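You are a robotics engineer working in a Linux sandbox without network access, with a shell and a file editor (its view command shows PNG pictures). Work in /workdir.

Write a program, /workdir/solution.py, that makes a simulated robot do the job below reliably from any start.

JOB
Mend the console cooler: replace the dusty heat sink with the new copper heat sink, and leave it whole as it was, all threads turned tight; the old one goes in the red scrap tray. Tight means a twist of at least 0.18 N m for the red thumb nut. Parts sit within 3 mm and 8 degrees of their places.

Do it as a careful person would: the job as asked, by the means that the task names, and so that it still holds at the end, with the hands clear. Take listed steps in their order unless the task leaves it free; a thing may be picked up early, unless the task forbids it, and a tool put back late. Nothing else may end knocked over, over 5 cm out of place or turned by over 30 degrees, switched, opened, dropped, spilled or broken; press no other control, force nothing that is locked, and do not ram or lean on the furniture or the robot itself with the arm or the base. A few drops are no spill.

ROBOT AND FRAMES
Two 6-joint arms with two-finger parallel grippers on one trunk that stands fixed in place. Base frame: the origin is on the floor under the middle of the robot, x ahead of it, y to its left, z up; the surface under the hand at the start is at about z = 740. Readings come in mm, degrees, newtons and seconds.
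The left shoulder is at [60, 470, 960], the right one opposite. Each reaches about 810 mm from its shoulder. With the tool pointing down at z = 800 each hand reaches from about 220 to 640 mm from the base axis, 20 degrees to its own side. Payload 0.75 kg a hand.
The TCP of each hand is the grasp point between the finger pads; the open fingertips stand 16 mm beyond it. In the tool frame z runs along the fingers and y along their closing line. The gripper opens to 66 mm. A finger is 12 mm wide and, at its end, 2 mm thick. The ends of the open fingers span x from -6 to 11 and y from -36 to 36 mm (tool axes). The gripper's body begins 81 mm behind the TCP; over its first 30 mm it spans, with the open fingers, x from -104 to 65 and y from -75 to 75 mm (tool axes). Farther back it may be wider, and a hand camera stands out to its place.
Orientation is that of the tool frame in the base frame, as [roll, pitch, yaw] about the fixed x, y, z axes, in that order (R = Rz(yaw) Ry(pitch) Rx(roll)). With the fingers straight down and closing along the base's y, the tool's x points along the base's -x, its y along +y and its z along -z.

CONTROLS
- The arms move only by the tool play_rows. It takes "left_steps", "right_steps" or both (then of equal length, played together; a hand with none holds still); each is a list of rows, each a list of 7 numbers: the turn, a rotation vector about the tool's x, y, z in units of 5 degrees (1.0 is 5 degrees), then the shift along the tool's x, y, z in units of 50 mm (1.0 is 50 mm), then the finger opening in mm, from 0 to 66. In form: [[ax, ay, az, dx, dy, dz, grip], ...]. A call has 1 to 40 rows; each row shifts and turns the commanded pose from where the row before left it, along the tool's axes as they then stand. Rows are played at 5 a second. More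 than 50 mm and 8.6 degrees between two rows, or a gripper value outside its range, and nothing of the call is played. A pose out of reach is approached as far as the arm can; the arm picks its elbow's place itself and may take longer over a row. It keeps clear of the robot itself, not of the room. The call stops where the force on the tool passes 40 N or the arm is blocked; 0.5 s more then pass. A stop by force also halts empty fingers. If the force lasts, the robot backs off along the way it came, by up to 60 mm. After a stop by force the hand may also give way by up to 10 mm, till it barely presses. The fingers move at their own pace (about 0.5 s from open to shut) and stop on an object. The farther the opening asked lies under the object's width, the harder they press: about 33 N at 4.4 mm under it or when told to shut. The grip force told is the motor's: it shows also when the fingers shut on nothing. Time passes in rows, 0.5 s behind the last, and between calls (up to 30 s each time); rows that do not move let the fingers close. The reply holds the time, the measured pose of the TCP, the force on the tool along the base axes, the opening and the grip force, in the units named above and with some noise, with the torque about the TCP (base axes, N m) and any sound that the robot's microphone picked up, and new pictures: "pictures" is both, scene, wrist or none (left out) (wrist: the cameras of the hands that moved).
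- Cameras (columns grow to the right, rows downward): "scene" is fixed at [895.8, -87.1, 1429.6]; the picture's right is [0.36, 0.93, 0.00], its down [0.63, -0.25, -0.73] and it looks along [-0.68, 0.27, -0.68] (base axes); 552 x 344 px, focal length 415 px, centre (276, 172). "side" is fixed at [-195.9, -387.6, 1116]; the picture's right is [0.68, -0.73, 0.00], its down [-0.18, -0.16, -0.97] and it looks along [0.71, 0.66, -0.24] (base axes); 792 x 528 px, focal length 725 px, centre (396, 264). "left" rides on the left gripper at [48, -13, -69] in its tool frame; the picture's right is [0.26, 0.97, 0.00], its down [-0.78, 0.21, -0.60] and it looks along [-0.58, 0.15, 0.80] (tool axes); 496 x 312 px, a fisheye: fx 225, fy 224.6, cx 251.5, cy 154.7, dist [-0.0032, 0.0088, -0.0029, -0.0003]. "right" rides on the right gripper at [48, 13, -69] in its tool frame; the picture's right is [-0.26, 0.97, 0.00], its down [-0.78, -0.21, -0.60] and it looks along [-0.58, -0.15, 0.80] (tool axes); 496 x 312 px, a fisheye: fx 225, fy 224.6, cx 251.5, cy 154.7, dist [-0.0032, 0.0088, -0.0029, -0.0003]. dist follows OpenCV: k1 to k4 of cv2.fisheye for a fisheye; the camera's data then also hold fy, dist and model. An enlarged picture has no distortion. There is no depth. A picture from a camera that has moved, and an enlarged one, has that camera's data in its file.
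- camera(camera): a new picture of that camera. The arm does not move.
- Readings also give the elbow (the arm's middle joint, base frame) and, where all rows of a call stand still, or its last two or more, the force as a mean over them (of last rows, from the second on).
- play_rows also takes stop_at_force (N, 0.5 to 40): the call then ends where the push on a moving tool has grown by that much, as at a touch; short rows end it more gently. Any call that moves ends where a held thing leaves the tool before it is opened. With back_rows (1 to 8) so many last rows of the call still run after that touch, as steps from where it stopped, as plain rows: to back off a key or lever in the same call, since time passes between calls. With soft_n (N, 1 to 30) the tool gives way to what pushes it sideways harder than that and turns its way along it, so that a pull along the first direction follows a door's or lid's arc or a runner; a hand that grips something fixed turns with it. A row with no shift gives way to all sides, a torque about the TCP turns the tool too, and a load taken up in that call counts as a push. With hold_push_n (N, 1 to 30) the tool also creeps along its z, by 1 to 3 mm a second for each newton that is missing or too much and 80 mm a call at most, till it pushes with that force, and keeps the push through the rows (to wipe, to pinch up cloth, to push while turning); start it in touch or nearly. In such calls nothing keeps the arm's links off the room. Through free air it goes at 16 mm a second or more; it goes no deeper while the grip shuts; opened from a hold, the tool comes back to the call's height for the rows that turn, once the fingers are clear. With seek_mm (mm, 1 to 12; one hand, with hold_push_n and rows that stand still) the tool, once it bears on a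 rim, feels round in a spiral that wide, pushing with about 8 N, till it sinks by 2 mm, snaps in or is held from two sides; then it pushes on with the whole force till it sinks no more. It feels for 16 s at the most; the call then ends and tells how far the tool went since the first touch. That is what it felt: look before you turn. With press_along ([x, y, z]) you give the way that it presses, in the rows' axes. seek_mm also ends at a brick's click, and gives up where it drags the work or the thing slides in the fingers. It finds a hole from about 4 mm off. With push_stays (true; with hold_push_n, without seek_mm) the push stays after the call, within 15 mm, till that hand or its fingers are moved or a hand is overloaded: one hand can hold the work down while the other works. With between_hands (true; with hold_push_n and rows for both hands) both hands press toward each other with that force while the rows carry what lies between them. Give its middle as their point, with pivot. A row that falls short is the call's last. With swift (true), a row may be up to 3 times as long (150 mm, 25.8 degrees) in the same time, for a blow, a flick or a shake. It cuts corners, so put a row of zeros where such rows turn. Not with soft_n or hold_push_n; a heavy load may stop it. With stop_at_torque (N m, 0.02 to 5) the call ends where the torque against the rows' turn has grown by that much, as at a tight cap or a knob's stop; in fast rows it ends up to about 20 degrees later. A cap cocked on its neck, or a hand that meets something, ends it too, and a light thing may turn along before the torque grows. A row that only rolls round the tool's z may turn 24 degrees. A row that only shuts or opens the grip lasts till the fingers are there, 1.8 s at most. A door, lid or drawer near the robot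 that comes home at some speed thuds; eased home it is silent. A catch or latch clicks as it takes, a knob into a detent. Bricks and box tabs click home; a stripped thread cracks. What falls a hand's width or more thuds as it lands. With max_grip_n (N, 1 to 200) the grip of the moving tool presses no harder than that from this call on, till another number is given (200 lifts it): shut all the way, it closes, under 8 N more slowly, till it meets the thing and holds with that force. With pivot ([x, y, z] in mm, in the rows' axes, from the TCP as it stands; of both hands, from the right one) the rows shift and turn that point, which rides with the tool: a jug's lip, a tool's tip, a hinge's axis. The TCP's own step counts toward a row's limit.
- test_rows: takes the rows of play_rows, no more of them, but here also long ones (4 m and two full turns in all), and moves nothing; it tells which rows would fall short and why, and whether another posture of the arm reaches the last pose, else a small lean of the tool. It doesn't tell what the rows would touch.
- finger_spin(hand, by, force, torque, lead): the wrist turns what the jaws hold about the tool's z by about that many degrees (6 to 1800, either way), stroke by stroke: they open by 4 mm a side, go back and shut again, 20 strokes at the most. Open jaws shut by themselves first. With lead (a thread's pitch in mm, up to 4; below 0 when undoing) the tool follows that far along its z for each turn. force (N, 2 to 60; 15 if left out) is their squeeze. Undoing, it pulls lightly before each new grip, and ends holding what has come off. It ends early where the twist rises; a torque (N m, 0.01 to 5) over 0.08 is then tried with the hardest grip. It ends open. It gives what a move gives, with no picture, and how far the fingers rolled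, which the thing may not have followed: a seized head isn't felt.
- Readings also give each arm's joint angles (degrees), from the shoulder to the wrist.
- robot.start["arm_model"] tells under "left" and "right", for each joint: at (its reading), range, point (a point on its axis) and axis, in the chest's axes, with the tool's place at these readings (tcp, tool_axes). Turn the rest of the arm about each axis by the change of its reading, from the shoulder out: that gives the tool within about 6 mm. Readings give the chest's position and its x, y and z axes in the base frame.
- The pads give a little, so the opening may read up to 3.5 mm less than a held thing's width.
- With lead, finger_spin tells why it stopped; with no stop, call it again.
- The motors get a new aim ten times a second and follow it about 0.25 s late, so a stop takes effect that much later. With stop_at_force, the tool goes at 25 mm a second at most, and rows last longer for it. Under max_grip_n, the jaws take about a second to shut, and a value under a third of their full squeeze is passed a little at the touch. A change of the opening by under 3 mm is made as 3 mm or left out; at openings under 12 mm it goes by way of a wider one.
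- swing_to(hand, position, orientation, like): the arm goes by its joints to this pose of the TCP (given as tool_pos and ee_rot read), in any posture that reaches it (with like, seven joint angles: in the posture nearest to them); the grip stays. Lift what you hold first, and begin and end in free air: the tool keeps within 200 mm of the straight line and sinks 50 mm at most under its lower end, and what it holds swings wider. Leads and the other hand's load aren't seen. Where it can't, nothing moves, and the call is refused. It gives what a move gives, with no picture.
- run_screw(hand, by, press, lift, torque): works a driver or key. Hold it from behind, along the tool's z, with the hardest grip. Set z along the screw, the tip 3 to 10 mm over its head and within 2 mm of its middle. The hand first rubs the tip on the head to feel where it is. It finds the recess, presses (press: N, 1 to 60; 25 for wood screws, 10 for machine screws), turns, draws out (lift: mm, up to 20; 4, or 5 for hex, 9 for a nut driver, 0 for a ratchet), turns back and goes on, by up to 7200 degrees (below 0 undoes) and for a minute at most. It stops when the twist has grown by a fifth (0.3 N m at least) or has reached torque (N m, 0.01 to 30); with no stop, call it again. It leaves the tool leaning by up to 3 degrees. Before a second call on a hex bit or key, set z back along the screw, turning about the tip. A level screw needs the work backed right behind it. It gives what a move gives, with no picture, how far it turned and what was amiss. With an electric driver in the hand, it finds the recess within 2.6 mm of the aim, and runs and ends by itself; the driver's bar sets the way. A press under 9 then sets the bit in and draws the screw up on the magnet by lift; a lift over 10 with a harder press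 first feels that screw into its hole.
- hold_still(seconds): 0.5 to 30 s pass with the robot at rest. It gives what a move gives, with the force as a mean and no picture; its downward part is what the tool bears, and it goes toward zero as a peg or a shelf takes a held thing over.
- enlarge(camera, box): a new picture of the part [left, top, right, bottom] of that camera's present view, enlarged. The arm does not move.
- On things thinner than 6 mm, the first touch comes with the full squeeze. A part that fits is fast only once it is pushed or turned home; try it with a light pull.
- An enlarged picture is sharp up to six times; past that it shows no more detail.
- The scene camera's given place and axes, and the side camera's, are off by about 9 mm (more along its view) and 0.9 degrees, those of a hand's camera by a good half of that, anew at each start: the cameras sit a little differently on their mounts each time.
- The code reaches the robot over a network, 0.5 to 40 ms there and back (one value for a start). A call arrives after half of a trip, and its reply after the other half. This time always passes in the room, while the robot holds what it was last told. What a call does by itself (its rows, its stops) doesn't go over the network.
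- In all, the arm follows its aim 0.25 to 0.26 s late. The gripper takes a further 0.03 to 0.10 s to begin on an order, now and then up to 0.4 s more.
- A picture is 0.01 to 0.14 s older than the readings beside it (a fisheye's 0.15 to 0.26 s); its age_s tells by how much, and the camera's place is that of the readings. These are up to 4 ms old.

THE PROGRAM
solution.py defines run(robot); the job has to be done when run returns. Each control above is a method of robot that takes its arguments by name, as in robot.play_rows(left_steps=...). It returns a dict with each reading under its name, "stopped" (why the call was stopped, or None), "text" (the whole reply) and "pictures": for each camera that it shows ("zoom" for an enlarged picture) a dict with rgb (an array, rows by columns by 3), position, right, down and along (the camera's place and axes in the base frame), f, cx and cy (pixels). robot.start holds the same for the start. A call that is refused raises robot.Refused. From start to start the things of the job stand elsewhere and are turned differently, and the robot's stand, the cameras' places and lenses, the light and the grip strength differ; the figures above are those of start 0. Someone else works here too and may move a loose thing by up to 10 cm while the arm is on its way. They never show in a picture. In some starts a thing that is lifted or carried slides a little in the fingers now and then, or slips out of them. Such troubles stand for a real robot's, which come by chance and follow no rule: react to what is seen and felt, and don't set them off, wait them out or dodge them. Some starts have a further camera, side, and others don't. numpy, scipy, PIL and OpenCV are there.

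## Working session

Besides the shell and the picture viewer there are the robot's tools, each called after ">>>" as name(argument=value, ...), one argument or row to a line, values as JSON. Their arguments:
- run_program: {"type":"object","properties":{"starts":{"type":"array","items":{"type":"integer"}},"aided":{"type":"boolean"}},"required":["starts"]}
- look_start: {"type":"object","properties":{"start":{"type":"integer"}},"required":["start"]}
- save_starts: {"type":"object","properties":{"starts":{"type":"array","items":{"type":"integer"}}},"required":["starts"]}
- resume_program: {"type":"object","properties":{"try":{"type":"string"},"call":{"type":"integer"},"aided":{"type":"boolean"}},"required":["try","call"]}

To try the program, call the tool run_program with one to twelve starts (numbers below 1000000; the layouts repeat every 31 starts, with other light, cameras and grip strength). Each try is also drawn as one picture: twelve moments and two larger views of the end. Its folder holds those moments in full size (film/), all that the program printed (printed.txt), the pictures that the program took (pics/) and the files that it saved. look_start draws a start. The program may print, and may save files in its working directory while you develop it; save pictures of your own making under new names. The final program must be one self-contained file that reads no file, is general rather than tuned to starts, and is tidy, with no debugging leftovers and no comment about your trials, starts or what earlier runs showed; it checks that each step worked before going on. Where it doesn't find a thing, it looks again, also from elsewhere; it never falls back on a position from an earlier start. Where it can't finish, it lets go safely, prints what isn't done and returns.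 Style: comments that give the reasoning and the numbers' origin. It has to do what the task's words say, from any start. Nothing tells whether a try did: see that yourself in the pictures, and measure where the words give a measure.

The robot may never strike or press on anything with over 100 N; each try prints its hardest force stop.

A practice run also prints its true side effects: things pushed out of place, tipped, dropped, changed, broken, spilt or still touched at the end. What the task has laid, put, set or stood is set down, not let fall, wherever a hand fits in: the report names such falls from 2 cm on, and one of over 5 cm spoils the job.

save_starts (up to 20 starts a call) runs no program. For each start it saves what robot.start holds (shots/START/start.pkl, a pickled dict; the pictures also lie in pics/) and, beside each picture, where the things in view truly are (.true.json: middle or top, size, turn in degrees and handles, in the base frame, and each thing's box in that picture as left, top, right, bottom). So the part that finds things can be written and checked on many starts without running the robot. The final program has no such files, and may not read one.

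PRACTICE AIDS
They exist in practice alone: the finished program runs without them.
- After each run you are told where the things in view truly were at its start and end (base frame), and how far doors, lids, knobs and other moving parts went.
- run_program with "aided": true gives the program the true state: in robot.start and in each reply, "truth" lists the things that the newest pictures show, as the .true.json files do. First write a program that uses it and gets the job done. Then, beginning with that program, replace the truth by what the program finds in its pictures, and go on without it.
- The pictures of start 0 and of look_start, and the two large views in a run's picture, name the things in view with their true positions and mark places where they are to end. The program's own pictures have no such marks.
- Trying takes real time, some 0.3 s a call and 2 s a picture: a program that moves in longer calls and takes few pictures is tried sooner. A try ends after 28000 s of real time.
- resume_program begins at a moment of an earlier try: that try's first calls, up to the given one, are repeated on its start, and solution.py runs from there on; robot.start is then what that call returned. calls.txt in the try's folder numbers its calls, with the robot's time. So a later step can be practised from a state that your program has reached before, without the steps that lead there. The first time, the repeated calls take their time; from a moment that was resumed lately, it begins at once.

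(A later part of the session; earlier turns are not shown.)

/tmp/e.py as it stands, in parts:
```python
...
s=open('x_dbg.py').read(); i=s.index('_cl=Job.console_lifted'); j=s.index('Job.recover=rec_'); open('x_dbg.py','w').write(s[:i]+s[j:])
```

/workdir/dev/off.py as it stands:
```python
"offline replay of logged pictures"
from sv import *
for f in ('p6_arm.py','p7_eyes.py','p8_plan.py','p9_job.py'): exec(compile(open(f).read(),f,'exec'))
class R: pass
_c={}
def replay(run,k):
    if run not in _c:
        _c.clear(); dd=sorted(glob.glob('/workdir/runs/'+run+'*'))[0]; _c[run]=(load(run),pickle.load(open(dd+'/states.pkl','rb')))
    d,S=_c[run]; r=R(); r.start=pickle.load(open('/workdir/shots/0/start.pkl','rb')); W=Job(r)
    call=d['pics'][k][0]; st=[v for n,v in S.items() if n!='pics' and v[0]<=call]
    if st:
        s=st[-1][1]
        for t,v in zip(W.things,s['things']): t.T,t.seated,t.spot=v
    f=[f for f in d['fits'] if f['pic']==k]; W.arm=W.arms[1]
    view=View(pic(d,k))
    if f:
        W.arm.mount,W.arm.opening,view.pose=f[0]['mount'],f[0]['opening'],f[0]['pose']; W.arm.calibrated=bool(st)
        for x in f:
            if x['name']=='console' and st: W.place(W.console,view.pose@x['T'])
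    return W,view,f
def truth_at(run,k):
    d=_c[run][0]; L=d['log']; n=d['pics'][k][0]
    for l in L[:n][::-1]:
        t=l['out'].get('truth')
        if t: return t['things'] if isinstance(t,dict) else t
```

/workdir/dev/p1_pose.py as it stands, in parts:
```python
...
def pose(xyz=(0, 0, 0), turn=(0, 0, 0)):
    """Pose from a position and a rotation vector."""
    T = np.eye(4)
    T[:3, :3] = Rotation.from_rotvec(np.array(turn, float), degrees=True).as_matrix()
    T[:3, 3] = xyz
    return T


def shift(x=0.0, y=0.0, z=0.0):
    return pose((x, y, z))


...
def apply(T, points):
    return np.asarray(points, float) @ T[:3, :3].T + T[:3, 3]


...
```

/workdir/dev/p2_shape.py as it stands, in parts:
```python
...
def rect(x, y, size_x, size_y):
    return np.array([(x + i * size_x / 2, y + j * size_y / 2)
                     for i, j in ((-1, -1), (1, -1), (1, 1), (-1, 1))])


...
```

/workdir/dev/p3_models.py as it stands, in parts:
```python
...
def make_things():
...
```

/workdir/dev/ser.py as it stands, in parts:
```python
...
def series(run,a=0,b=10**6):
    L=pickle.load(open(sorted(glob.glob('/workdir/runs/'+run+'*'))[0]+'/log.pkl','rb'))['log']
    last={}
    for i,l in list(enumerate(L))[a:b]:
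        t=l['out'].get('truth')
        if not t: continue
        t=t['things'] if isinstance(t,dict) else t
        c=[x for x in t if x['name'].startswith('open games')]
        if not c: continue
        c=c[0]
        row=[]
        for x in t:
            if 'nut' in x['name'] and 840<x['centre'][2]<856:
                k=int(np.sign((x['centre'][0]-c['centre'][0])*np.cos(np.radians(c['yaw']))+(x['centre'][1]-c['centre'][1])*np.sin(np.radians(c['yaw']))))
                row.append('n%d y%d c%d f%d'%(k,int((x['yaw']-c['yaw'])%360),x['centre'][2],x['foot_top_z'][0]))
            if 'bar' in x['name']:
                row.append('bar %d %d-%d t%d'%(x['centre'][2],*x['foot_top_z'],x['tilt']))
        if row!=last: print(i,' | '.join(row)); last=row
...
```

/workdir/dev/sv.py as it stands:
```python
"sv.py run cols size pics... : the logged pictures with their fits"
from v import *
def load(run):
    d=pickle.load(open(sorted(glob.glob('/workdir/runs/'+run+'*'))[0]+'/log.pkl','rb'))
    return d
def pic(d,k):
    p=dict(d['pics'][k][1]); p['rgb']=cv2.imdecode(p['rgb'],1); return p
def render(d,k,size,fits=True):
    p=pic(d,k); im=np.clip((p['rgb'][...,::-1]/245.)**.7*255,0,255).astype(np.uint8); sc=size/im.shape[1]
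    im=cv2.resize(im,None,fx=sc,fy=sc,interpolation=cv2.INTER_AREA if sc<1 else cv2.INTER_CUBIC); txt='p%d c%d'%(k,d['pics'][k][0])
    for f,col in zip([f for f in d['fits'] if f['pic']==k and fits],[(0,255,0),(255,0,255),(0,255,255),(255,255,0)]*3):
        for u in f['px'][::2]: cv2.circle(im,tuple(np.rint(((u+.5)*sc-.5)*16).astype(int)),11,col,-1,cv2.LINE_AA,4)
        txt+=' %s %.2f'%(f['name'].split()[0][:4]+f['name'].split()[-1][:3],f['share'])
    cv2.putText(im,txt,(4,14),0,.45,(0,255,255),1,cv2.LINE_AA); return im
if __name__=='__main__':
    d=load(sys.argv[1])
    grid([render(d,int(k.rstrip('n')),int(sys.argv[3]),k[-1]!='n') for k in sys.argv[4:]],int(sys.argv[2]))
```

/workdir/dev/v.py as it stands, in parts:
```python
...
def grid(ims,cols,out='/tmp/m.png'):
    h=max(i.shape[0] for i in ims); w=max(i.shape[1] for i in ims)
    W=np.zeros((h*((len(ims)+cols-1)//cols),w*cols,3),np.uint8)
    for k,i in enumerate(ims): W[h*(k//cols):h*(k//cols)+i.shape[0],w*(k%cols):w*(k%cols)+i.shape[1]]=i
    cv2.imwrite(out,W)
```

>>> run_program(
  starts=[31,32,3,4,6,7,8,9,10,12,25,30],
  aided=true,
)

```text
start 31: the program ran to its end; ended at 1355 s after 970 calls; force stops 0; side effects: none; picture: runs/036_start31/film.png
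truly, at the start (base frame, mm): open games console middle [369.0, 101.0, 801.0], turned -86.0 degrees; copper heat sink middle [449.0, -75.0, 768.0], turned -17.0 degrees; blue air collar middle [374.0, 102.0, 813.0], turned -86.0 degrees; processor fan middle [374.0, 102.0, 822.0], turned -86.0 degrees; clamp bar middle [374.0, 102.0, 834.0], turned -86.0 degrees; red thumb nut middle [371.0, 149.0, 846.0], turned -86.0 degrees; red thumb nut middle [377.0, 54.0, 846.0], turned -86.0 degrees; dusty heat sink middle [374.0, 102.0, 787.0], turned -86.0 degrees; scrap tray top [416.0, 305.0, 756.0], turned -91.0 degrees; beige job board middle [356.0, 62.0, 746.0], turned -91.0 degrees; console cooler leaflet middle [635.0, 13.0, 873.0], turned -102.0 degrees; red scrap tray middle [416.0, 305.0, 766.0], turned -91.0 degrees
truly, at the end (base frame, mm): open games console middle [355.0, 60.0, 801.0], turned -83.0 degrees; copper heat sink middle [360.0, 60.0, 787.0], turned 97.0 degrees; blue air collar middle [361.0, 60.0, 813.0], turned -83.0 degrees; processor fan middle [361.0, 60.0, 822.0], turned -83.0 degrees; clamp bar middle [361.0, 61.0, 834.0], turned -83.0 degrees; red thumb nut middle [354.0, 108.0, 846.0], turned -80.0 degrees; red thumb nut middle [366.0, 13.0, 846.0], turned -13.0 degrees; dusty heat sink middle [418.0, 305.0, 772.0], turned -31.0 degrees; scrap tray top [417.0, 305.0, 756.0], turned -91.0 degrees; red scrap tray middle [417.0, 305.0, 766.0], turned -91.0 degrees; beige job board middle [357.0, 61.0, 746.0], turned -91.0 degrees
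Trying again: the clamp bar is not where it was
Trying again: the left arm was stopped: None
Trying again: the fingers slid off the second thumb nut
Trying again: the fingers slid off the second thumb nut
Trying again: the console is not where it was
Trying again: the fingers slid off the second thumb nut
Trying again: the fingers slid off the second thumb nut
Trying again: the fingers missed the second thumb nut
done
cpu 49.603599247

start 32: the program ran to its end; ended at 1206 s after 884 calls; force stops 0; side effects: none; picture: runs/036_start32/film.png
truly, at the start (base frame, mm): open games console middle [392.0, -117.0, 801.0], turned -140.0 degrees; copper heat sink middle [290.0, -320.0, 768.0], turned -74.0 degrees; blue air collar middle [396.0, -121.0, 813.0], turned -140.0 degrees; processor fan middle [396.0, -121.0, 822.0], turned -140.0 degrees; clamp bar middle [396.0, -121.0, 834.0], turned -140.0 degrees; red thumb nut middle [432.0, -90.0, 846.0], turned -140.0 degrees; red thumb nut middle [359.0, -152.0, 846.0], turned -140.0 degrees; dusty heat sink middle [396.0, -121.0, 787.0], turned -140.0 degrees; scrap tray top [571.0, -6.0, 756.0], turned -138.0 degrees; beige job board middle [354.0, -130.0, 746.0], turned -138.0 degrees; console cooler leaflet middle [527.0, -369.0, 873.0], turned -130.0 degrees; red scrap tray middle [571.0, -6.0, 766.0], turned -138.0 degrees
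truly, at the end (base frame, mm): open games console middle [407.0, -113.0, 801.0], turned -135.0 degrees; copper heat sink middle [411.0, -117.0, 787.0], turned -135.0 degrees; blue air collar middle [411.0, -117.0, 813.0], turned -135.0 degrees; processor fan middle [411.0, -116.0, 822.0], turned -135.0 degrees; clamp bar middle [410.0, -117.0, 834.0], turned -136.0 degrees; red thumb nut middle [444.0, -83.0, 846.0], turned 65.0 degrees; red thumb nut middle [376.0, -151.0, 846.0], turned 34.0 degrees; dusty heat sink middle [576.0, -5.0, 772.0], turned -139.0 degrees; scrap tray top [572.0, -6.0, 756.0], turned -138.0 degrees; console cooler leaflet middle [527.0, -369.0, 873.0], turned -130.0 degrees; beige job board middle [354.0, -130.0, 746.0], turned -138.0 degrees
Trying again: the fingers slid off the first thumb nut
Trying again: the dusty heat sink cannot be set down as planned
Trying again: the clamp bar is not where it was
done
cpu 54.247560201999995

start 3: the program ran to its end; ended at 315 s after 199 calls; force stops 5, the hardest at 51 N; side effects: console nut0 is still touched; picture: runs/036_start3/film.png
truly, at the start (base frame, mm): open games console middle [430.0, -160.0, 801.0], turned -146.0 degrees; copper heat sink middle [322.0, -398.0, 768.0], turned 125.0 degrees; blue air collar middle [433.0, -164.0, 813.0], turned -146.0 degrees; processor fan middle [433.0, -164.0, 822.0], turned -146.0 degrees; clamp bar middle [433.0, -164.0, 834.0], turned -146.0 degrees; red thumb nut middle [472.0, -137.0, 846.0], turned -146.0 degrees; red thumb nut middle [393.0, -191.0, 846.0], turned -146.0 degrees; dusty heat sink middle [433.0, -164.0, 787.0], turned -146.0 degrees; scrap tray top [641.0, -77.0, 756.0], turned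 -140.0 degrees; beige job board middle [418.0, -193.0, 746.0], turned -140.0 degrees; console cooler leaflet middle [611.0, -430.0, 873.0], turned -144.0 degrees; red scrap tray middle [641.0, -77.0, 766.0], turned -140.0 degrees
truly, at the end (base frame, mm): open games console middle [430.0, -160.0, 801.0], turned -146.0 degrees; copper heat sink middle [322.0, -398.0, 768.0], turned 125.0 degrees; blue air collar middle [433.0, -164.0, 813.0], turned -146.0 degrees; processor fan middle [433.0, -164.0, 822.0], turned -146.0 degrees; clamp bar middle [433.0, -164.0, 834.0], turned -146.0 degrees; red thumb nut middle [590.0, -718.0, 870.0], turned -84.0 degrees; red thumb nut middle [393.0, -191.0, 846.0], turned -146.0 degrees; dusty heat sink middle [433.0, -164.0, 787.0], turned -146.0 degrees; scrap tray top [641.0, -77.0, 756.0], turned -140.0 degrees; console cooler leaflet middle [616.0, -554.0, 875.0], turned -83.0 degrees
truly, parts that move: second window handle turns from 0 (shut) to 90 (open) degrees: 0 at the start, 0 to 0 on the way, 0 at the end
Trying again: the first thumb nut did not land where the ground should be
Trying again: the first thumb nut does not show in the fingers
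Trying again: the first thumb nut did not land where the ground should be
Trying again: the first thumb nut did not land where the ground should be
Trying again: the right arm was stopped: stopped in row 13 (right hand): the force on the tool passed its limit at 40 N (the readings are from after the stop); the commanded pose is now the measured one
Trying again: the right arm was stopped: stopped in row 5 (right hand): the force on the tool passed its limit at 45 N (the readings are from after the stop); the commanded pose is now the measured one
Trying again: the right arm was stopped: stopped in row 5 (right hand): the force on the tool passed its limit at 40 N (the readings are from after the stop); the commanded pose is now the measured one
Trying again: the right arm was stopped: stopped in row 5 (right hand): the force on the tool passed its limit at 40 N (the readings are from after the stop); the commanded pose is now the measured one
Trying again: the first thumb nut did not land where the ground should be
take off the first thumb nut
n go
    raise Trouble(f'the {self.arm.side} arm was stopped: {self.arm.reply["stopped"]}')
<run_path>.Trouble: the right arm was stopped: stopped in row 9 (right hand): the force on the tool passed its limit at 51 N (the readings are from after the stop); the commanded pose is now the measured one

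cpu 31.626739284

start 4: the program ran to its end; ended at 278 s after 181 calls; force stops 1, the hardest at 40 N; side effects: console bar is still touched; console nut0 is still touched; picture: runs/036_start4/film.png
truly, at the start (base frame, mm): open games console middle [375.0, 58.0, 801.0], turned -79.0 degrees; copper heat sink middle [458.0, -110.0, 768.0], turned -177.0 degrees; blue air collar middle [380.0, 59.0, 813.0], turned -79.0 degrees; processor fan middle [380.0, 59.0, 822.0], turned -79.0 degrees; clamp bar middle [380.0, 59.0, 834.0], turned -79.0 degrees; red thumb nut middle [371.0, 106.0, 846.0], turned -79.0 degrees; red thumb nut middle [388.0, 12.0, 846.0], turned -79.0 degrees; dusty heat sink middle [380.0, 59.0, 787.0], turned -79.0 degrees; scrap tray top [438.0, 266.0, 756.0], turned -90.0 degrees; beige job board middle [382.0, 22.0, 746.0], turned -90.0 degrees; red scrap tray middle [438.0, 266.0, 766.0], turned -90.0 degrees; console cooler leaflet middle [643.0, 88.0, 873.0], turned -92.0 degrees
truly, at the end (base frame, mm): open games console middle [372.0, 84.0, 801.0], turned -78.0 degrees; copper heat sink middle [458.0, -110.0, 768.0], turned -177.0 degrees; blue air collar middle [377.0, 85.0, 813.0], turned -77.0 degrees; processor fan middle [377.0, 85.0, 822.0], turned -77.0 degrees; clamp bar middle [378.0, 85.0, 835.0], turned -78.0 degrees; red thumb nut middle [367.0, 132.0, 848.0], turned -179.0 degrees; red thumb nut middle [387.0, 38.0, 846.0], turned -78.0 degrees; dusty heat sink middle [377.0, 85.0, 787.0], turned -77.0 degrees; scrap tray top [438.0, 266.0, 756.0], turned -90.0 degrees; beige job board middle [382.0, 22.0, 746.0], turned -90.0 degrees; red scrap tray middle [438.0, 266.0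, 766.0], turned -90.0 degrees; console cooler leaflet middle [643.0, 88.0, 873.0], turned -92.0 degrees
Trying again: the fingers missed the first thumb nut
Trying again: the fingers slid off the first thumb nut
Trying again: the fingers slid off the first thumb nut
Trying again: the fingers slid off the first thumb nut
Trying again: the fingers slid off the first thumb nut
Trying again: the fingers slid off the first thumb nut
Trying again: the fingers slid off the first thumb nut
Trying again: the fingers slid off the first thumb nut
Trying again: the fingers missed the first thumb nut
take off the first thumb nut
^^^^^^^^^^^^^^^^^^^^^^^^^^^^^^^^^^^^
  File "solution.py", line 1680, in stroke
    self.grip_nut(nut, force)
    ~~~~~~~~~~~~~^^^^^^^^^^^^
  File "solution.py", line 1673, in grip_nut
    raise Trouble(f'the fingers missed the {nut.name}')
<run_path>.Trouble: the fingers missed the first thumb nut

cpu 33.137439288

start 6: the program ran to its end; ended at 1068 s after 807 calls; force stops 0; side effects: none; picture: runs/036_start6/film.png
truly, at the start (base frame, mm): open games console middle [354.0, -159.0, 801.0], turned -142.0 degrees; copper heat sink middle [266.0, -387.0, 768.0], turned -118.0 degrees; blue air collar middle [357.0, -163.0, 813.0], turned -142.0 degrees; processor fan middle [357.0, -163.0, 822.0], turned -142.0 degrees; clamp bar middle [357.0, -163.0, 834.0], turned -142.0 degrees; red thumb nut middle [395.0, -134.0, 846.0], turned -142.0 degrees; red thumb nut middle [319.0, -193.0, 846.0], turned -142.0 degrees; dusty heat sink middle [357.0, -163.0, 787.0], turned -142.0 degrees; scrap tray top [574.0, -12.0, 756.0], turned -136.0 degrees; console cooler leaflet middle [630.0, -347.0, 873.0], turned -124.0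 degrees; beige job board middle [360.0, -144.0, 746.0], turned -136.0 degrees; red scrap tray middle [574.0, -12.0, 766.0], turned -136.0 degrees
truly, at the end (base frame, mm): open games console middle [353.0, -161.0, 801.0], turned -143.0 degrees; copper heat sink middle [356.0, -165.0, 787.0], turned -143.0 degrees; blue air collar middle [357.0, -165.0, 813.0], turned -143.0 degrees; processor fan middle [357.0, -165.0, 822.0], turned -143.0 degrees; clamp bar middle [356.0, -166.0, 834.0], turned -143.0 degrees; red thumb nut middle [395.0, -136.0, 846.0], turned 134.0 degrees; red thumb nut middle [318.0, -195.0, 846.0], turned 130.0 degrees; dusty heat sink middle [577.0, -14.0, 772.0], turned 59.0 degrees; scrap tray top [574.0, -12.0, 756.0], turned -136.0 degrees; beige job board middle [360.0, -144.0, 746.0], turned -136.0 degrees; console cooler leaflet middle [630.0, -347.0, 873.0], turned -124.0 degrees
Trying again: the dusty heat sink did not land where the ground should be
done
cpu 49.961541326

start 7: the program ran to its end; ended at 286 s after 166 calls; force stops 9, the hardest at 58 N; side effects: console nut0 is still touched; console leaflet is still touched; picture: runs/036_start7/film.png
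truly, at the start (base frame, mm): open games console middle [386.0, -127.0, 801.0], turned -125.0 degrees; copper heat sink middle [297.0, -288.0, 768.0], turned -96.0 degrees; blue air collar middle [390.0, -130.0, 813.0], turned -125.0 degrees; processor fan middle [390.0, -130.0, 822.0], turned -125.0 degrees; clamp bar middle [390.0, -130.0, 834.0], turned -125.0 degrees; red thumb nut middle [417.0, -91.0, 846.0], turned -125.0 degrees; red thumb nut middle [362.0, -169.0, 846.0], turned -125.0 degrees; dusty heat sink middle [390.0, -130.0, 787.0], turned -125.0 degrees; scrap tray top [558.0, -9.0, 756.0], turned -132.0 degrees; console cooler leaflet middle [597.0, -313.0, 873.0], turned -139.0 degrees; beige job board middle [352.0, -153.0, 746.0], turned -132.0 degrees; red scrap tray middle [558.0, -9.0, 766.0], turned -132.0 degrees
truly, at the end (base frame, mm): open games console middle [386.0, -127.0, 801.0], turned -125.0 degrees; copper heat sink middle [297.0, -288.0, 768.0], turned -96.0 degrees; blue air collar middle [390.0, -130.0, 813.0], turned -125.0 degrees; processor fan middle [390.0, -130.0, 822.0], turned -125.0 degrees; clamp bar middle [390.0, -130.0, 834.0], turned -125.0 degrees; red thumb nut middle [619.0, -588.0, 890.0], turned 173.0 degrees; red thumb nut middle [362.0, -169.0, 846.0], turned -125.0 degrees; dusty heat sink middle [390.0, -130.0, 787.0], turned -125.0 degrees; scrap tray top [558.0, -9.0, 756.0], turned -132.0 degrees; console cooler leaflet middle [695.0, -557.0, 873.0], turned -135.0 degrees
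truly, parts that move: second window handle turns from 0 (shut) to 90 (open) degrees: 0 at the start, 0 to 0 on the way, 0 at the end
Trying again: the first thumb nut did not land where the ground should be
Trying again: the right arm was stopped: stopped in row 33 (right hand): the force on the tool passed its limit at 50 N (the readings are from after the stop); the commanded pose is now the measured one
Trying again: the right arm was stopped: stopped in row 6 (right hand): the force on the tool passed its limit at 58 N (the readings are from after the stop); the commanded pose is now the measured one
Trying again: the right arm was stopped: stopped in row 5 (right hand): the force on the tool passed its limit at 46 N (the readings are from after the stop); the commanded pose is now the measured one
Trying again: the right arm was stopped: stopped in row 5 (right hand): the force on the tool passed its limit at 58 N (the readings are from after the stop); the commanded pose is now the measured one
Trying again: the right arm was stopped: stopped in row 6 (right hand): the force on the tool passed its limit at 46 N (the readings are from after the stop); the commanded pose is now the measured one
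Trying again: the right arm was stopped: stopped in row 6 (right hand): the force on the tool passed its limit at 40 N (the readings are from after the stop); the commanded pose is now the measured one
Trying again: the right arm was stopped: stopped in row 6 (right hand): the force on the tool passed its limit at 46 N (the readings are from after the stop); the commanded pose is now the measured one
Trying again: the right arm was stopped: stopped in row 6 (right hand): the force on the tool passed its limit at 52 N (the readings are from after the stop); the commanded pose is now the measured one
take off the first thumb nut
n go
    raise Trouble(f'the {self.arm.side} arm was stopped: {self.arm.reply["stopped"]}')
<run_path>.Trouble: the right arm was stopped: stopped in row 6 (right hand): the force on the tool passed its limit at 44 N (the readings are from after the stop); the commanded pose is now the measured one

cpu 44.716428618

start 8: the program ran to its end; ended at 1136 s after 810 calls; force stops 0; side effects: none; picture: runs/036_start8/film.png
truly, at the start (base frame, mm): open games console middle [370.0, -171.0, 801.0], turned -124.0 degrees; copper heat sink middle [293.0, -453.0, 768.0], turned -117.0 degrees; blue air collar middle [374.0, -174.0, 813.0], turned -124.0 degrees; processor fan middle [374.0, -174.0, 822.0], turned -124.0 degrees; clamp bar middle [374.0, -174.0, 834.0], turned -124.0 degrees; red thumb nut middle [401.0, -134.0, 846.0], turned -124.0 degrees; red thumb nut middle [348.0, -214.0, 846.0], turned -124.0 degrees; dusty heat sink middle [374.0, -174.0, 787.0], turned -124.0 degrees; scrap tray top [588.0, -36.0, 756.0], turned -132.0 degrees; console cooler leaflet middle [625.0, -352.0, 873.0], turned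 -123.0 degrees; beige job board middle [383.0, -181.0, 746.0], turned -132.0 degrees; red scrap tray middle [588.0, -36.0, 766.0], turned -132.0 degrees
truly, at the end (base frame, mm): open games console middle [371.0, -174.0, 801.0], turned -125.0 degrees; copper heat sink middle [375.0, -177.0, 787.0], turned -125.0 degrees; blue air collar middle [375.0, -177.0, 813.0], turned -125.0 degrees; processor fan middle [375.0, -176.0, 822.0], turned -125.0 degrees; clamp bar middle [374.0, -177.0, 834.0], turned -125.0 degrees; red thumb nut middle [402.0, -137.0, 846.0], turned -133.0 degrees; red thumb nut middle [347.0, -216.0, 846.0], turned 20.0 degrees; dusty heat sink middle [592.0, -36.0, 772.0], turned 18.0 degrees; scrap tray top [588.0, -36.0, 756.0], turned -132.0 degrees; beige job board middle [383.0, -181.0, 746.0], turned -132.0 degrees; console cooler leaflet middle [625.0, -352.0, 873.0], turned -123.0 degrees
Trying again: the right arm was stopped: None
Trying again: the right arm was stopped: None
Trying again: the fan is not where it was
done
cpu 63.515641869

start 9: the program ran to its end; ended at 468 s after 289 calls; force stops 0; side effects: console fan is still touched; picture: runs/036_start9/film.png
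truly, at the start (base frame, mm): open games console middle [376.0, 65.0, 801.0], turned -82.0 degrees; copper heat sink middle [484.0, -102.0, 768.0], turned -66.0 degrees; blue air collar middle [381.0, 66.0, 813.0], turned -82.0 degrees; processor fan middle [381.0, 66.0, 822.0], turned -82.0 degrees; clamp bar middle [381.0, 66.0, 834.0], turned -82.0 degrees; red thumb nut middle [374.0, 113.0, 846.0], turned -82.0 degrees; red thumb nut middle [388.0, 18.0, 846.0], turned -82.0 degrees; dusty heat sink middle [381.0, 66.0, 787.0], turned -82.0 degrees; scrap tray top [411.0, 257.0, 756.0], turned -85.0 degrees; beige job board middle [379.0, 8.0, 746.0], turned -85.0 degrees; red scrap tray middle [411.0, 257.0, 766.0], turned -85.0 degrees; console cooler leaflet middle [670.0, 2.0, 873.0], turned -85.0 degrees
truly, at the end (base frame, mm): open games console middle [376.0, 65.0, 801.0], turned -82.0 degrees; copper heat sink middle [484.0, -102.0, 768.0], turned -66.0 degrees; blue air collar middle [381.0, 67.0, 813.0], turned -82.0 degrees; processor fan middle [628.0, 444.0, 925.0], turned -85.0 degrees; clamp bar middle [362.0, 365.0, 744.0], turned 6.0 degrees; red thumb nut middle [545.0, 396.0, 747.0], turned 169.0 degrees; red thumb nut middle [360.0, 419.0, 747.0], turned 79.0 degrees; dusty heat sink middle [381.0, 66.0, 787.0], turned -82.0 degrees; scrap tray top [411.0, 257.0, 756.0], turned -85.0 degrees; red scrap tray middle [411.0, 257.0, 766.0], turned -85.0 degrees
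Trying again: the first thumb nut did not land where the ground should be
Trying again: the first thumb nut did not land where the ground should be
Trying again: the fan did not land where the ground should be
Trying again: the fan did not land where the ground should be
Trying again: the left arm was stopped: None
Trying again: there is no place for the fan
Trying again: there is no place for the fan
Trying again: there is no place for the fan
Trying again: there is no place for the fan
Trying again: there is no place for the fan
Trying again: there is no place for the fan
take off the fan
 say('  plan',t.name,o[0].side,'lean %.0f'%(180-tilt_of(o[1])),o[2][:3,3].round(),'%.0f'%yaw_of(o[2]),o[3]); return o
  File "solution.py", line 1358, in plan
    raise Trouble(f'there is no place for the {thing.name}') if self.held else Lost(thing)
<run_path>.Trouble: there is no place for the fan

cpu 26.234100226

start 10: the program ran to its end; ended at 419 s after 250 calls; force stops 9, the hardest at 56 N; side effects: console nut1 is still touched; console leaflet is still touched; picture: runs/036_start10/film.png
truly, at the start (base frame, mm): open games console middle [381.0, -128.0, 801.0], turned -135.0 degrees; copper heat sink middle [295.0, -289.0, 768.0], turned 146.0 degrees; blue air collar middle [384.0, -132.0, 813.0], turned -135.0 degrees; processor fan middle [384.0, -132.0, 822.0], turned -135.0 degrees; clamp bar middle [384.0, -132.0, 834.0], turned -135.0 degrees; red thumb nut middle [418.0, -98.0, 846.0], turned -135.0 degrees; red thumb nut middle [350.0, -166.0, 846.0], turned -135.0 degrees; dusty heat sink middle [384.0, -132.0, 787.0], turned -135.0 degrees; scrap tray top [554.0, -32.0, 756.0], turned -139.0 degrees; beige job board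 middle [333.0, -150.0, 746.0], turned -139.0 degrees; red scrap tray middle [554.0, -32.0, 766.0], turned -139.0 degrees; console cooler leaflet middle [553.0, -348.0, 873.0], turned -141.0 degrees
truly, at the end (base frame, mm): open games console middle [381.0, -129.0, 801.0], turned -135.0 degrees; copper heat sink middle [295.0, -289.0, 768.0], turned 146.0 degrees; blue air collar middle [384.0, -132.0, 813.0], turned -135.0 degrees; processor fan middle [384.0, -132.0, 822.0], turned -135.0 degrees; clamp bar middle [384.0, -132.0, 834.0], turned -136.0 degrees; red thumb nut middle [368.0, -670.0, 747.0], turned -77.0 degrees; red thumb nut middle [550.0, -654.0, 838.0], turned 14.0 degrees; dusty heat sink middle [384.0, -132.0, 787.0], turned -135.0 degrees; scrap tray top [554.0, -33.0, 756.0], turned -139.0 degrees; console cooler leaflet middle [643.0, -495.0, 873.0], turned -102.0 degrees
truly, parts that move: second window handle turns from 0 (shut) to 90 (open) degrees: 0 at the start, 0 to 0 on the way, 0 at the end
Trying again: the second thumb nut did not land where the ground should be
Trying again: the right arm was stopped: stopped in row 3 (right hand): the force on the tool passed its limit at 50 N (the readings are from after the stop); the commanded pose is now the measured one
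Trying again: the right arm was stopped: stopped in row 5 (right hand): the force on the tool passed its limit at 47 N (the readings are from after the stop); the commanded pose is now the measured one
Trying again: the right arm was stopped: stopped in row 4 (right hand): the force on the tool passed its limit at 56 N (the readings are from after the stop); the commanded pose is now the measured one
Trying again: the right arm was stopped: stopped in row 5 (right hand): the force on the tool passed its limit at 49 N (the readings are from after the stop); the commanded pose is now the measured one
Trying again: the right arm was stopped: stopped in row 5 (right hand): the force on the tool passed its limit at 46 N (the readings are from after the stop); the commanded pose is now the measured one
Trying again: the right arm was stopped: stopped in row 4 (right hand): the force on the tool passed its limit at 49 N (the readings are from after the stop); the commanded pose is now the measured one
Trying again: the right arm was stopped: stopped in row 5 (right hand): the force on the tool passed its limit at 49 N (the readings are from after the stop); the commanded pose is now the measured one
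Trying again: the right arm was stopped: stopped in row 4 (right hand): the force on the tool passed its limit at 45 N (the readings are from after the stop); the commanded pose is now the measured one
take off the second thumb nut
n go
    raise Trouble(f'the {self.arm.side} arm was stopped: {self.arm.reply["stopped"]}')
<run_path>.Trouble: the right arm was stopped: stopped in row 5 (right hand): the force on the tool passed its limit at 46 N (the readings are from after the stop); the commanded pose is now the measured one

cpu 35.166033173

start 12: the program ran to its end; ended at 536 s after 340 calls; force stops 0; side effects: none; picture: runs/036_start12/film.png
truly, at the start (base frame, mm): open games console middle [341.0, 63.0, 801.0], turned -90.0 degrees; copper heat sink middle [446.0, -211.0, 768.0], turned -111.0 degrees; blue air collar middle [346.0, 63.0, 813.0], turned -90.0 degrees; processor fan middle [346.0, 63.0, 822.0], turned -90.0 degrees; clamp bar middle [346.0, 63.0, 834.0], turned -90.0 degrees; red thumb nut middle [346.0, 111.0, 846.0], turned -90.0 degrees; red thumb nut middle [347.0, 15.0, 846.0], turned -90.0 degrees; dusty heat sink middle [346.0, 63.0, 787.0], turned -90.0 degrees; scrap tray top [431.0, 273.0, 756.0], turned -95.0 degrees; red scrap tray middle [431.0, 273.0, 766.0], turned -95.0 degrees; beige job board middle [355.0, 34.0, 746.0], turned -95.0 degrees; console cooler leaflet middle [665.0, 102.0, 873.0], turned -92.0 degrees
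truly, at the end (base frame, mm): open games console middle [341.0, 63.0, 801.0], turned -90.0 degrees; copper heat sink middle [446.0, -211.0, 768.0], turned -111.0 degrees; blue air collar middle [346.0, 63.0, 813.0], turned -90.0 degrees; processor fan middle [726.0, 516.0, 747.0], turned 12.0 degrees; clamp bar middle [673.0, -251.0, 744.0], turned -168.0 degrees; red thumb nut middle [664.0, 504.0, 747.0], turned -84.0 degrees; red thumb nut middle [671.0, 557.0, 747.0], turned 89.0 degrees; dusty heat sink middle [346.0, 63.0, 787.0], turned -90.0 degrees; scrap tray top [431.0, 273.0, 756.0], turned -95.0 degrees; beige job board middle [355.0, 34.0, 746.0], turned -95.0 degrees; red scrap tray middle [431.0, 273.0, 766.0], turned -95.0 degrees; console cooler leaflet middle [665.0, 102.0, 873.0], turned -92.0 degrees
Trying again: the left arm was stopped: None
Trying again: the air collar is not where it was
Trying again: the air collar is not where it was
Trying again: the air collar is not where it was
Trying again: the air collar is not where it was
Trying again: the air collar is not where it was
Trying again: the air collar is not where it was
Trying again: the air collar is not where it was
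Trying again: the air collar is not where it was
Trying again: the air collar is not where it was
take off the air collar
ay('  plan',t.name,o[0].side,'lean %.0f'%(180-tilt_of(o[1])),o[2][:3,3].round(),'%.0f'%yaw_of(o[2]),o[3]); return o
  File "solution.py", line 1358, in plan
    raise Trouble(f'there is no place for the {thing.name}') if self.held else Lost(thing)
<run_path>.Lost: the air collar is not where it was

cpu 41.127597079

start 25: the program ran to its end; ended at 1135 s after 850 calls; force stops 0; side effects: none; picture: runs/036_start25/film.png
truly, at the start (base frame, mm): open games console middle [351.0, -133.0, 801.0], turned -138.0 degrees; copper heat sink middle [244.0, -445.0, 768.0], turned 140.0 degrees; blue air collar middle [355.0, -136.0, 813.0], turned -138.0 degrees; processor fan middle [355.0, -136.0, 822.0], turned -138.0 degrees; clamp bar middle [355.0, -136.0, 834.0], turned -138.0 degrees; red thumb nut middle [390.0, -104.0, 846.0], turned -138.0 degrees; red thumb nut middle [319.0, -169.0, 846.0], turned -138.0 degrees; dusty heat sink middle [355.0, -136.0, 787.0], turned -138.0 degrees; scrap tray top [540.0, -41.0, 756.0], turned -134.0 degrees; console cooler leaflet middle [569.0, -383.0, 873.0], turned -134.0 degrees; red scrap tray middle [540.0, -41.0, 766.0], turned -134.0 degrees; beige job board middle [331.0, -181.0, 746.0], turned -134.0 degrees
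truly, at the end (base frame, mm): open games console middle [349.0, -135.0, 801.0], turned -138.0 degrees; copper heat sink middle [352.0, -139.0, 787.0], turned -138.0 degrees; blue air collar middle [352.0, -138.0, 813.0], turned -138.0 degrees; processor fan middle [352.0, -138.0, 822.0], turned -137.0 degrees; clamp bar middle [352.0, -139.0, 834.0], turned -138.0 degrees; red thumb nut middle [387.0, -107.0, 846.0], turned 68.0 degrees; red thumb nut middle [316.0, -171.0, 846.0], turned -61.0 degrees; dusty heat sink middle [542.0, -43.0, 772.0], turned 17.0 degrees; scrap tray top [540.0, -41.0, 756.0], turned -134.0 degrees; console cooler leaflet middle [569.0, -383.0, 873.0], turned -134.0 degrees; beige job board middle [331.0, -181.0, 746.0], turned -134.0 degrees
Trying again: the air collar is not where it was
done
cpu 64.26935114199999

start 30: the program ran to its end; ended at 484 s after 321 calls; force stops 0; side effects: console sink old is still touched; picture: runs/036_start30/film.png
truly, at the start (base frame, mm): open games console middle [405.0, -120.0, 801.0], turned -114.0 degrees; copper heat sink middle [354.0, -321.0, 768.0], turned 79.0 degrees; blue air collar middle [409.0, -122.0, 813.0], turned -114.0 degrees; processor fan middle [409.0, -122.0, 822.0], turned -114.0 degrees; clamp bar middle [409.0, -122.0, 834.0], turned -114.0 degrees; red thumb nut middle [428.0, -78.0, 846.0], turned -114.0 degrees; red thumb nut middle [390.0, -166.0, 846.0], turned -114.0 degrees; dusty heat sink middle [409.0, -122.0, 787.0], turned -114.0 degrees; scrap tray top [595.0, 49.0, 756.0], turned -126.0 degrees; beige job board middle [406.0, -116.0, 746.0], turned -126.0 degrees; red scrap tray middle [595.0, 49.0, 766.0], turned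 -126.0 degrees; console cooler leaflet middle [608.0, -374.0, 873.0], turned -133.0 degrees
truly, at the end (base frame, mm): open games console middle [405.0, -120.0, 801.0], turned -114.0 degrees; copper heat sink middle [354.0, -320.0, 768.0], turned 79.0 degrees; blue air collar middle [293.0, -480.0, 750.0], turned 159.0 degrees; processor fan middle [477.0, -302.0, 747.0], turned -36.0 degrees; clamp bar middle [544.0, -213.0, 744.0], turned -126.0 degrees; red thumb nut middle [424.0, -363.0, 747.0], turned 126.0 degrees; red thumb nut middle [256.0, -320.0, 759.0], turned 127.0 degrees; dusty heat sink middle [457.0, 45.0, 873.0], turned -140.0 degrees; scrap tray top [595.0, 49.0, 756.0], turned -126.0 degrees; red scrap tray middle [595.0, 49.0, 766.0], turned -126.0 degrees; beige job board middle [406.0, -116.0, 746.0], turned -126.0 degrees; console cooler leaflet middle [608.0, -374.0, 873.0], turned -133.0 degrees
Trying again: the dusty heat sink cannot be set down as planned
Trying again: there is no place for the dusty heat sink
Trying again: there is no place for the dusty heat sink
Trying again: there is no place for the dusty heat sink
Trying again: there is no place for the dusty heat sink
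Trying again: there is no place for the dusty heat sink
Trying again: there is no place for the dusty heat sink
Trying again: there is no place for the dusty heat sink
Trying again: there is no place for the dusty heat sink
put the dusty heat sink in the tray
',t.name,o[0].side,'lean %.0f'%(180-tilt_of(o[1])),o[2][:3,3].round(),'%.0f'%yaw_of(o[2]),o[3]); return o
  File "solution.py", line 1358, in plan
    raise Trouble(f'there is no place for the {thing.name}') if self.held else Lost(thing)
<run_path>.Trouble: there is no place for the dusty heat sink

cpu 29.144841482
```

```bash
cd /workdir/runs; for s in 3 7 12 10 9; do echo == $s; grep -E "board|plan|RECOVER|lower" 036_start$s/log.txt | cut -c1-190 | head -8; done
```

```text
== 3
  29    49   cand p9 job board [('0.28', 648, -439), ('0.27', 429, -190), ('0.25', 480, -550)]
  29    49   fit p9 job board 0.69 137 moved [ 6.1  4.4  1.  -2.8 -0.5  3.3]
 111   193   plan first thumb nut right lean 0 [ 621. -415.  752.] -68 True
 119   205   lower None 2:2.2(-0.1,0.7)4 0:0.0(-0.5,0.1)4
 139   229   lower None 37:37.5(1.1,4.1)4 29:28.1(0.3,3.7)5 21:19.3(0.2,3.1)4 13:12.6(0.8,2.4)4 5:2.3(-0.6,2.4)4 2:1.2(-0.8,2.2)-5 -1:-3.8(-1.5,1.9)3 -4:-4.0(-0.2,1.7)-4 -7:-10.7(-1.8,1.2)5 
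 139   229 RECOVER the first thumb nut did not land where the ground should be | console 430 -160 801 y-146 t0; copper 322 -398 768 y125 t0; collar 433 -164 813 y-146 t0; fan 433 -164 822 y-
 141   234   plan first thumb nut right lean 0 [ 613. -511.  752.] -83 True
 144   237 RECOVER the first thumb nut does not show in the fingers | console 430 -160 801 y-146 t0; copper 322 -398 768 y125 t0; collar 433 -164 813 y-146 t0; fan 433 -164 822 y-146 t0; bar
== 7
  29    48   cand p9 job board [('0.33', 594, -337), ('0.32', 714, -475), ('0.29', 351, -154)]
  29    48   fit p9 job board 0.82 116 moved [-0.5 -0.6 -0.6  0.4 -0.3  1. ]
 125   218   plan first thumb nut right lean 0 [ 587. -303.  752.] -108 True
 133   232   lower None 2:3.1(0.6,-0.4)4 0:1.5(1.0,0.2)3
 153   255   lower None 37:33.2(-2.6,0.6)3 29:28.6(-0.8,0.5)4 21:19.2(-1.9,1.2)5 13:11.5(-2.4,1.0)5 5:2.8(-2.9,1.0)5 2:-0.6(-1.7,1.3)4 -1:-0.9(-1.2,1.2)-3 -4:-6.6(-2.5,0.9)5 -7:-8.2(-2.3,0.8
 153   255 RECOVER the first thumb nut did not land where the ground should be | console 386 -127 801 y-125 t0; copper 297 -288 768 y-96 t0; collar 390 -130 813 y-125 t0; fan 390 -130 822 y-
 155   260   plan first thumb nut right lean 0 [ 602. -621.  740.] 27 True
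 156   268 RECOVER the right arm was stopped: stopped in row 33 (right hand): the force on the tool passed its limit at 50 N (the readings are from after the stop); the commanded pose is now
== 12
  30    50   cand p9 job board [('0.36', 685, 163), ('0.32', 352, 31), ('0.26', 673, -13)]
  30    50   fit p9 job board 0.77 148 moved [-3.6  3.3  2.3 -2.3 -0.3  2.5]
 107   186   plan first thumb nut left lean 9 [656. 507. 740.] 118 True
 115   198   lower None 2:0.8(-0.4,-0.6)2 0:-0.7(-0.6,-0.1)4
 135   228   lower 1.4 37:35.9(-0.2,-4.7)3 29:24.7(-1.7,-4.5)3 21:17.7(-0.9,-4.3)2 13:11.6(0.4,-3.7)4 5:3.7(-0.5,-3.7)3 2:1.8(-0.5,-3.6)6 -1:1.5(1.5,-3.5)7 -4:1.4(2.0,-3.4)11 -7:6.3(5.2,-5.4
 200   337   plan second thumb nut left lean 12 [666. 555. 740.] -62 True
 208   351   lower None 2:2.8(0.3,-0.6)3 0:-0.0(0.0,0.1)2
 215   364 RECOVER the left arm was stopped: None | console 341 63 801 y-90 t0; copper 446 -211 768 y-111 t0; collar 346 63 813 y-90 t0; fan 346 63 822 y-90 t0; bar 346 63 834 y-91 t0; nut 6
== 10
  29    49   cand p9 job board [('0.33', 566, -354), ('0.27', 695, -483), ('0.25', 407, -477)]
  29    49   fit p9 job board 0.82 117 moved [-1.5 -3.  -1.2  1.8 -0.4  1. ]
 104   190   plan first thumb nut right lean 0 [ 362. -675.  740.] 128 True
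 112   204   lower None 2:2.2(0.4,0.5)4 0:0.3(-0.7,0.9)2
 131   228   lower -2.8 37:35.7(-1.2,2.5)3 29:27.2(-0.5,2.3)2 21:19.3(0.6,1.9)3 13:12.1(2.4,1.8)3 5:3.3(1.3,2.2)3 2:0.6(1.1,1.6)2 -1:-2.0(1.1,2.0)4 -4:-2.8(2.0,1.2)14 -7:-2.7(2.3,1.1)3
 183   320   plan second thumb nut right lean 0 [ 441. -428.  752.] -67 True
 191   333   lower None 2:1.8(-0.8,-0.4)2 0:0.3(-0.8,-0.4)2
 211   358   lower None 37:36.1(-1.7,1.5)2 29:30.2(0.6,2.5)4 21:21.5(-1.3,1.8)4 13:14.0(-1.1,2.3)5 5:6.5(-0.5,2.1)5 2:3.3(-0.1,2.1)5 -1:0.0(1.0,1.8)4 -4:-3.6(-1.6,1.2)4 -7:-6.5(-1.5,1.7)5 -1
== 9
  30    50   cand p9 job board [('0.39', 377, 11), ('0.31', 596, 113), ('0.23', 779, 158)]
  30    50   fit p9 job board 0.90 128 moved [-0.2 -0.4 -2.2 -0.1  0.4 -0.2]
  97   173   plan first thumb nut left lean 0 [606. 331. 740.] 5 True
 105   186   lower None 2:3.0(-0.2,-0.6)4 0:-0.6(-0.4,-0.6)3
 117   203   lower 41.2 37:41.2(5.1,-2.9)3 29:46.9(8.8,-4.4)1
 117   203 RECOVER the first thumb nut did not land where the ground should be | console 376 65 801 y-82 t0; copper 484 -102 768 y-66 t0; collar 381 66 813 y-82 t0; fan 381 65 822 y-82 t0; b
 119   207   plan first thumb nut left lean 0 [600. 394. 740.] -85 True
 125   218   lower 40.9 37:40.9(4.7,-3.2)3 29:41.7(5.3,-4.6)-2
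```

```bash
cd /workdir/dev; cat > bm.py <<'E'
"bm.py runs: bare maps with the leaflet as noted (green) and true (red), spots (blue)"
from off import *
ims=[]
for run in sys.argv[1:]:
    dd=sorted(glob.glob('/workdir/runs/'+run+'*'))[0]; S=pickle.load(open(dd+'/states.pkl','rb')); s=S['take off the first thumb nut'][1]
    im=cv2.cvtColor((s['bare']*200).astype(np.uint8),cv2.COLOR_GRAY2BGR); B=inv(s['things'][0][0])
    def poly(T,pts,col):
        p=apply(B@T,pts)[:,:2]; cv2.polylines(im,[np.int32((p-(-450,-120))/2)],True,col,1)
    poly(s['leaflet'],[(-215,0,0),(215,0,0),(215,195,0),(-215,195,0)],(0,255,0))
    L=pickle.load(open(dd+'/log.pkl','rb'))['log']
    for l in L[:60]:
        t=l['out'].get('truth') or []; t=t['things'] if isinstance(t,dict) else t
        x=[x for x in t if 'leaflet' in x['name']]
        if x: poly(pose(x[0]['centre'],(0,0,x[0]['yaw']))@shift(0,-96),[(-215,0,0),(215,0,0),(215,195,0),(-215,195,0)],(0,0,255)); break
    for t,v in zip(make_things(),s['things']):
        c=[(*c,0) for c in rect(0,0,*t.size[:2])]
        if v[2] is not None: poly(v[2],c,(255,100,0))
        if not v[1]: poly(v[0],c,(0,200,255))
    im=im[::-1].copy(); cv2.putText(im,run,(4,14),0,.45,(0,255,255),1,cv2.LINE_AA); ims.append(im)
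grid(ims,3)
E
python3 bm.py 036_start3 036_start7 036_start12 036_start10 036_start9 036_start4 036_start31 036_start6 036_start8
```

```text
(no output)
```

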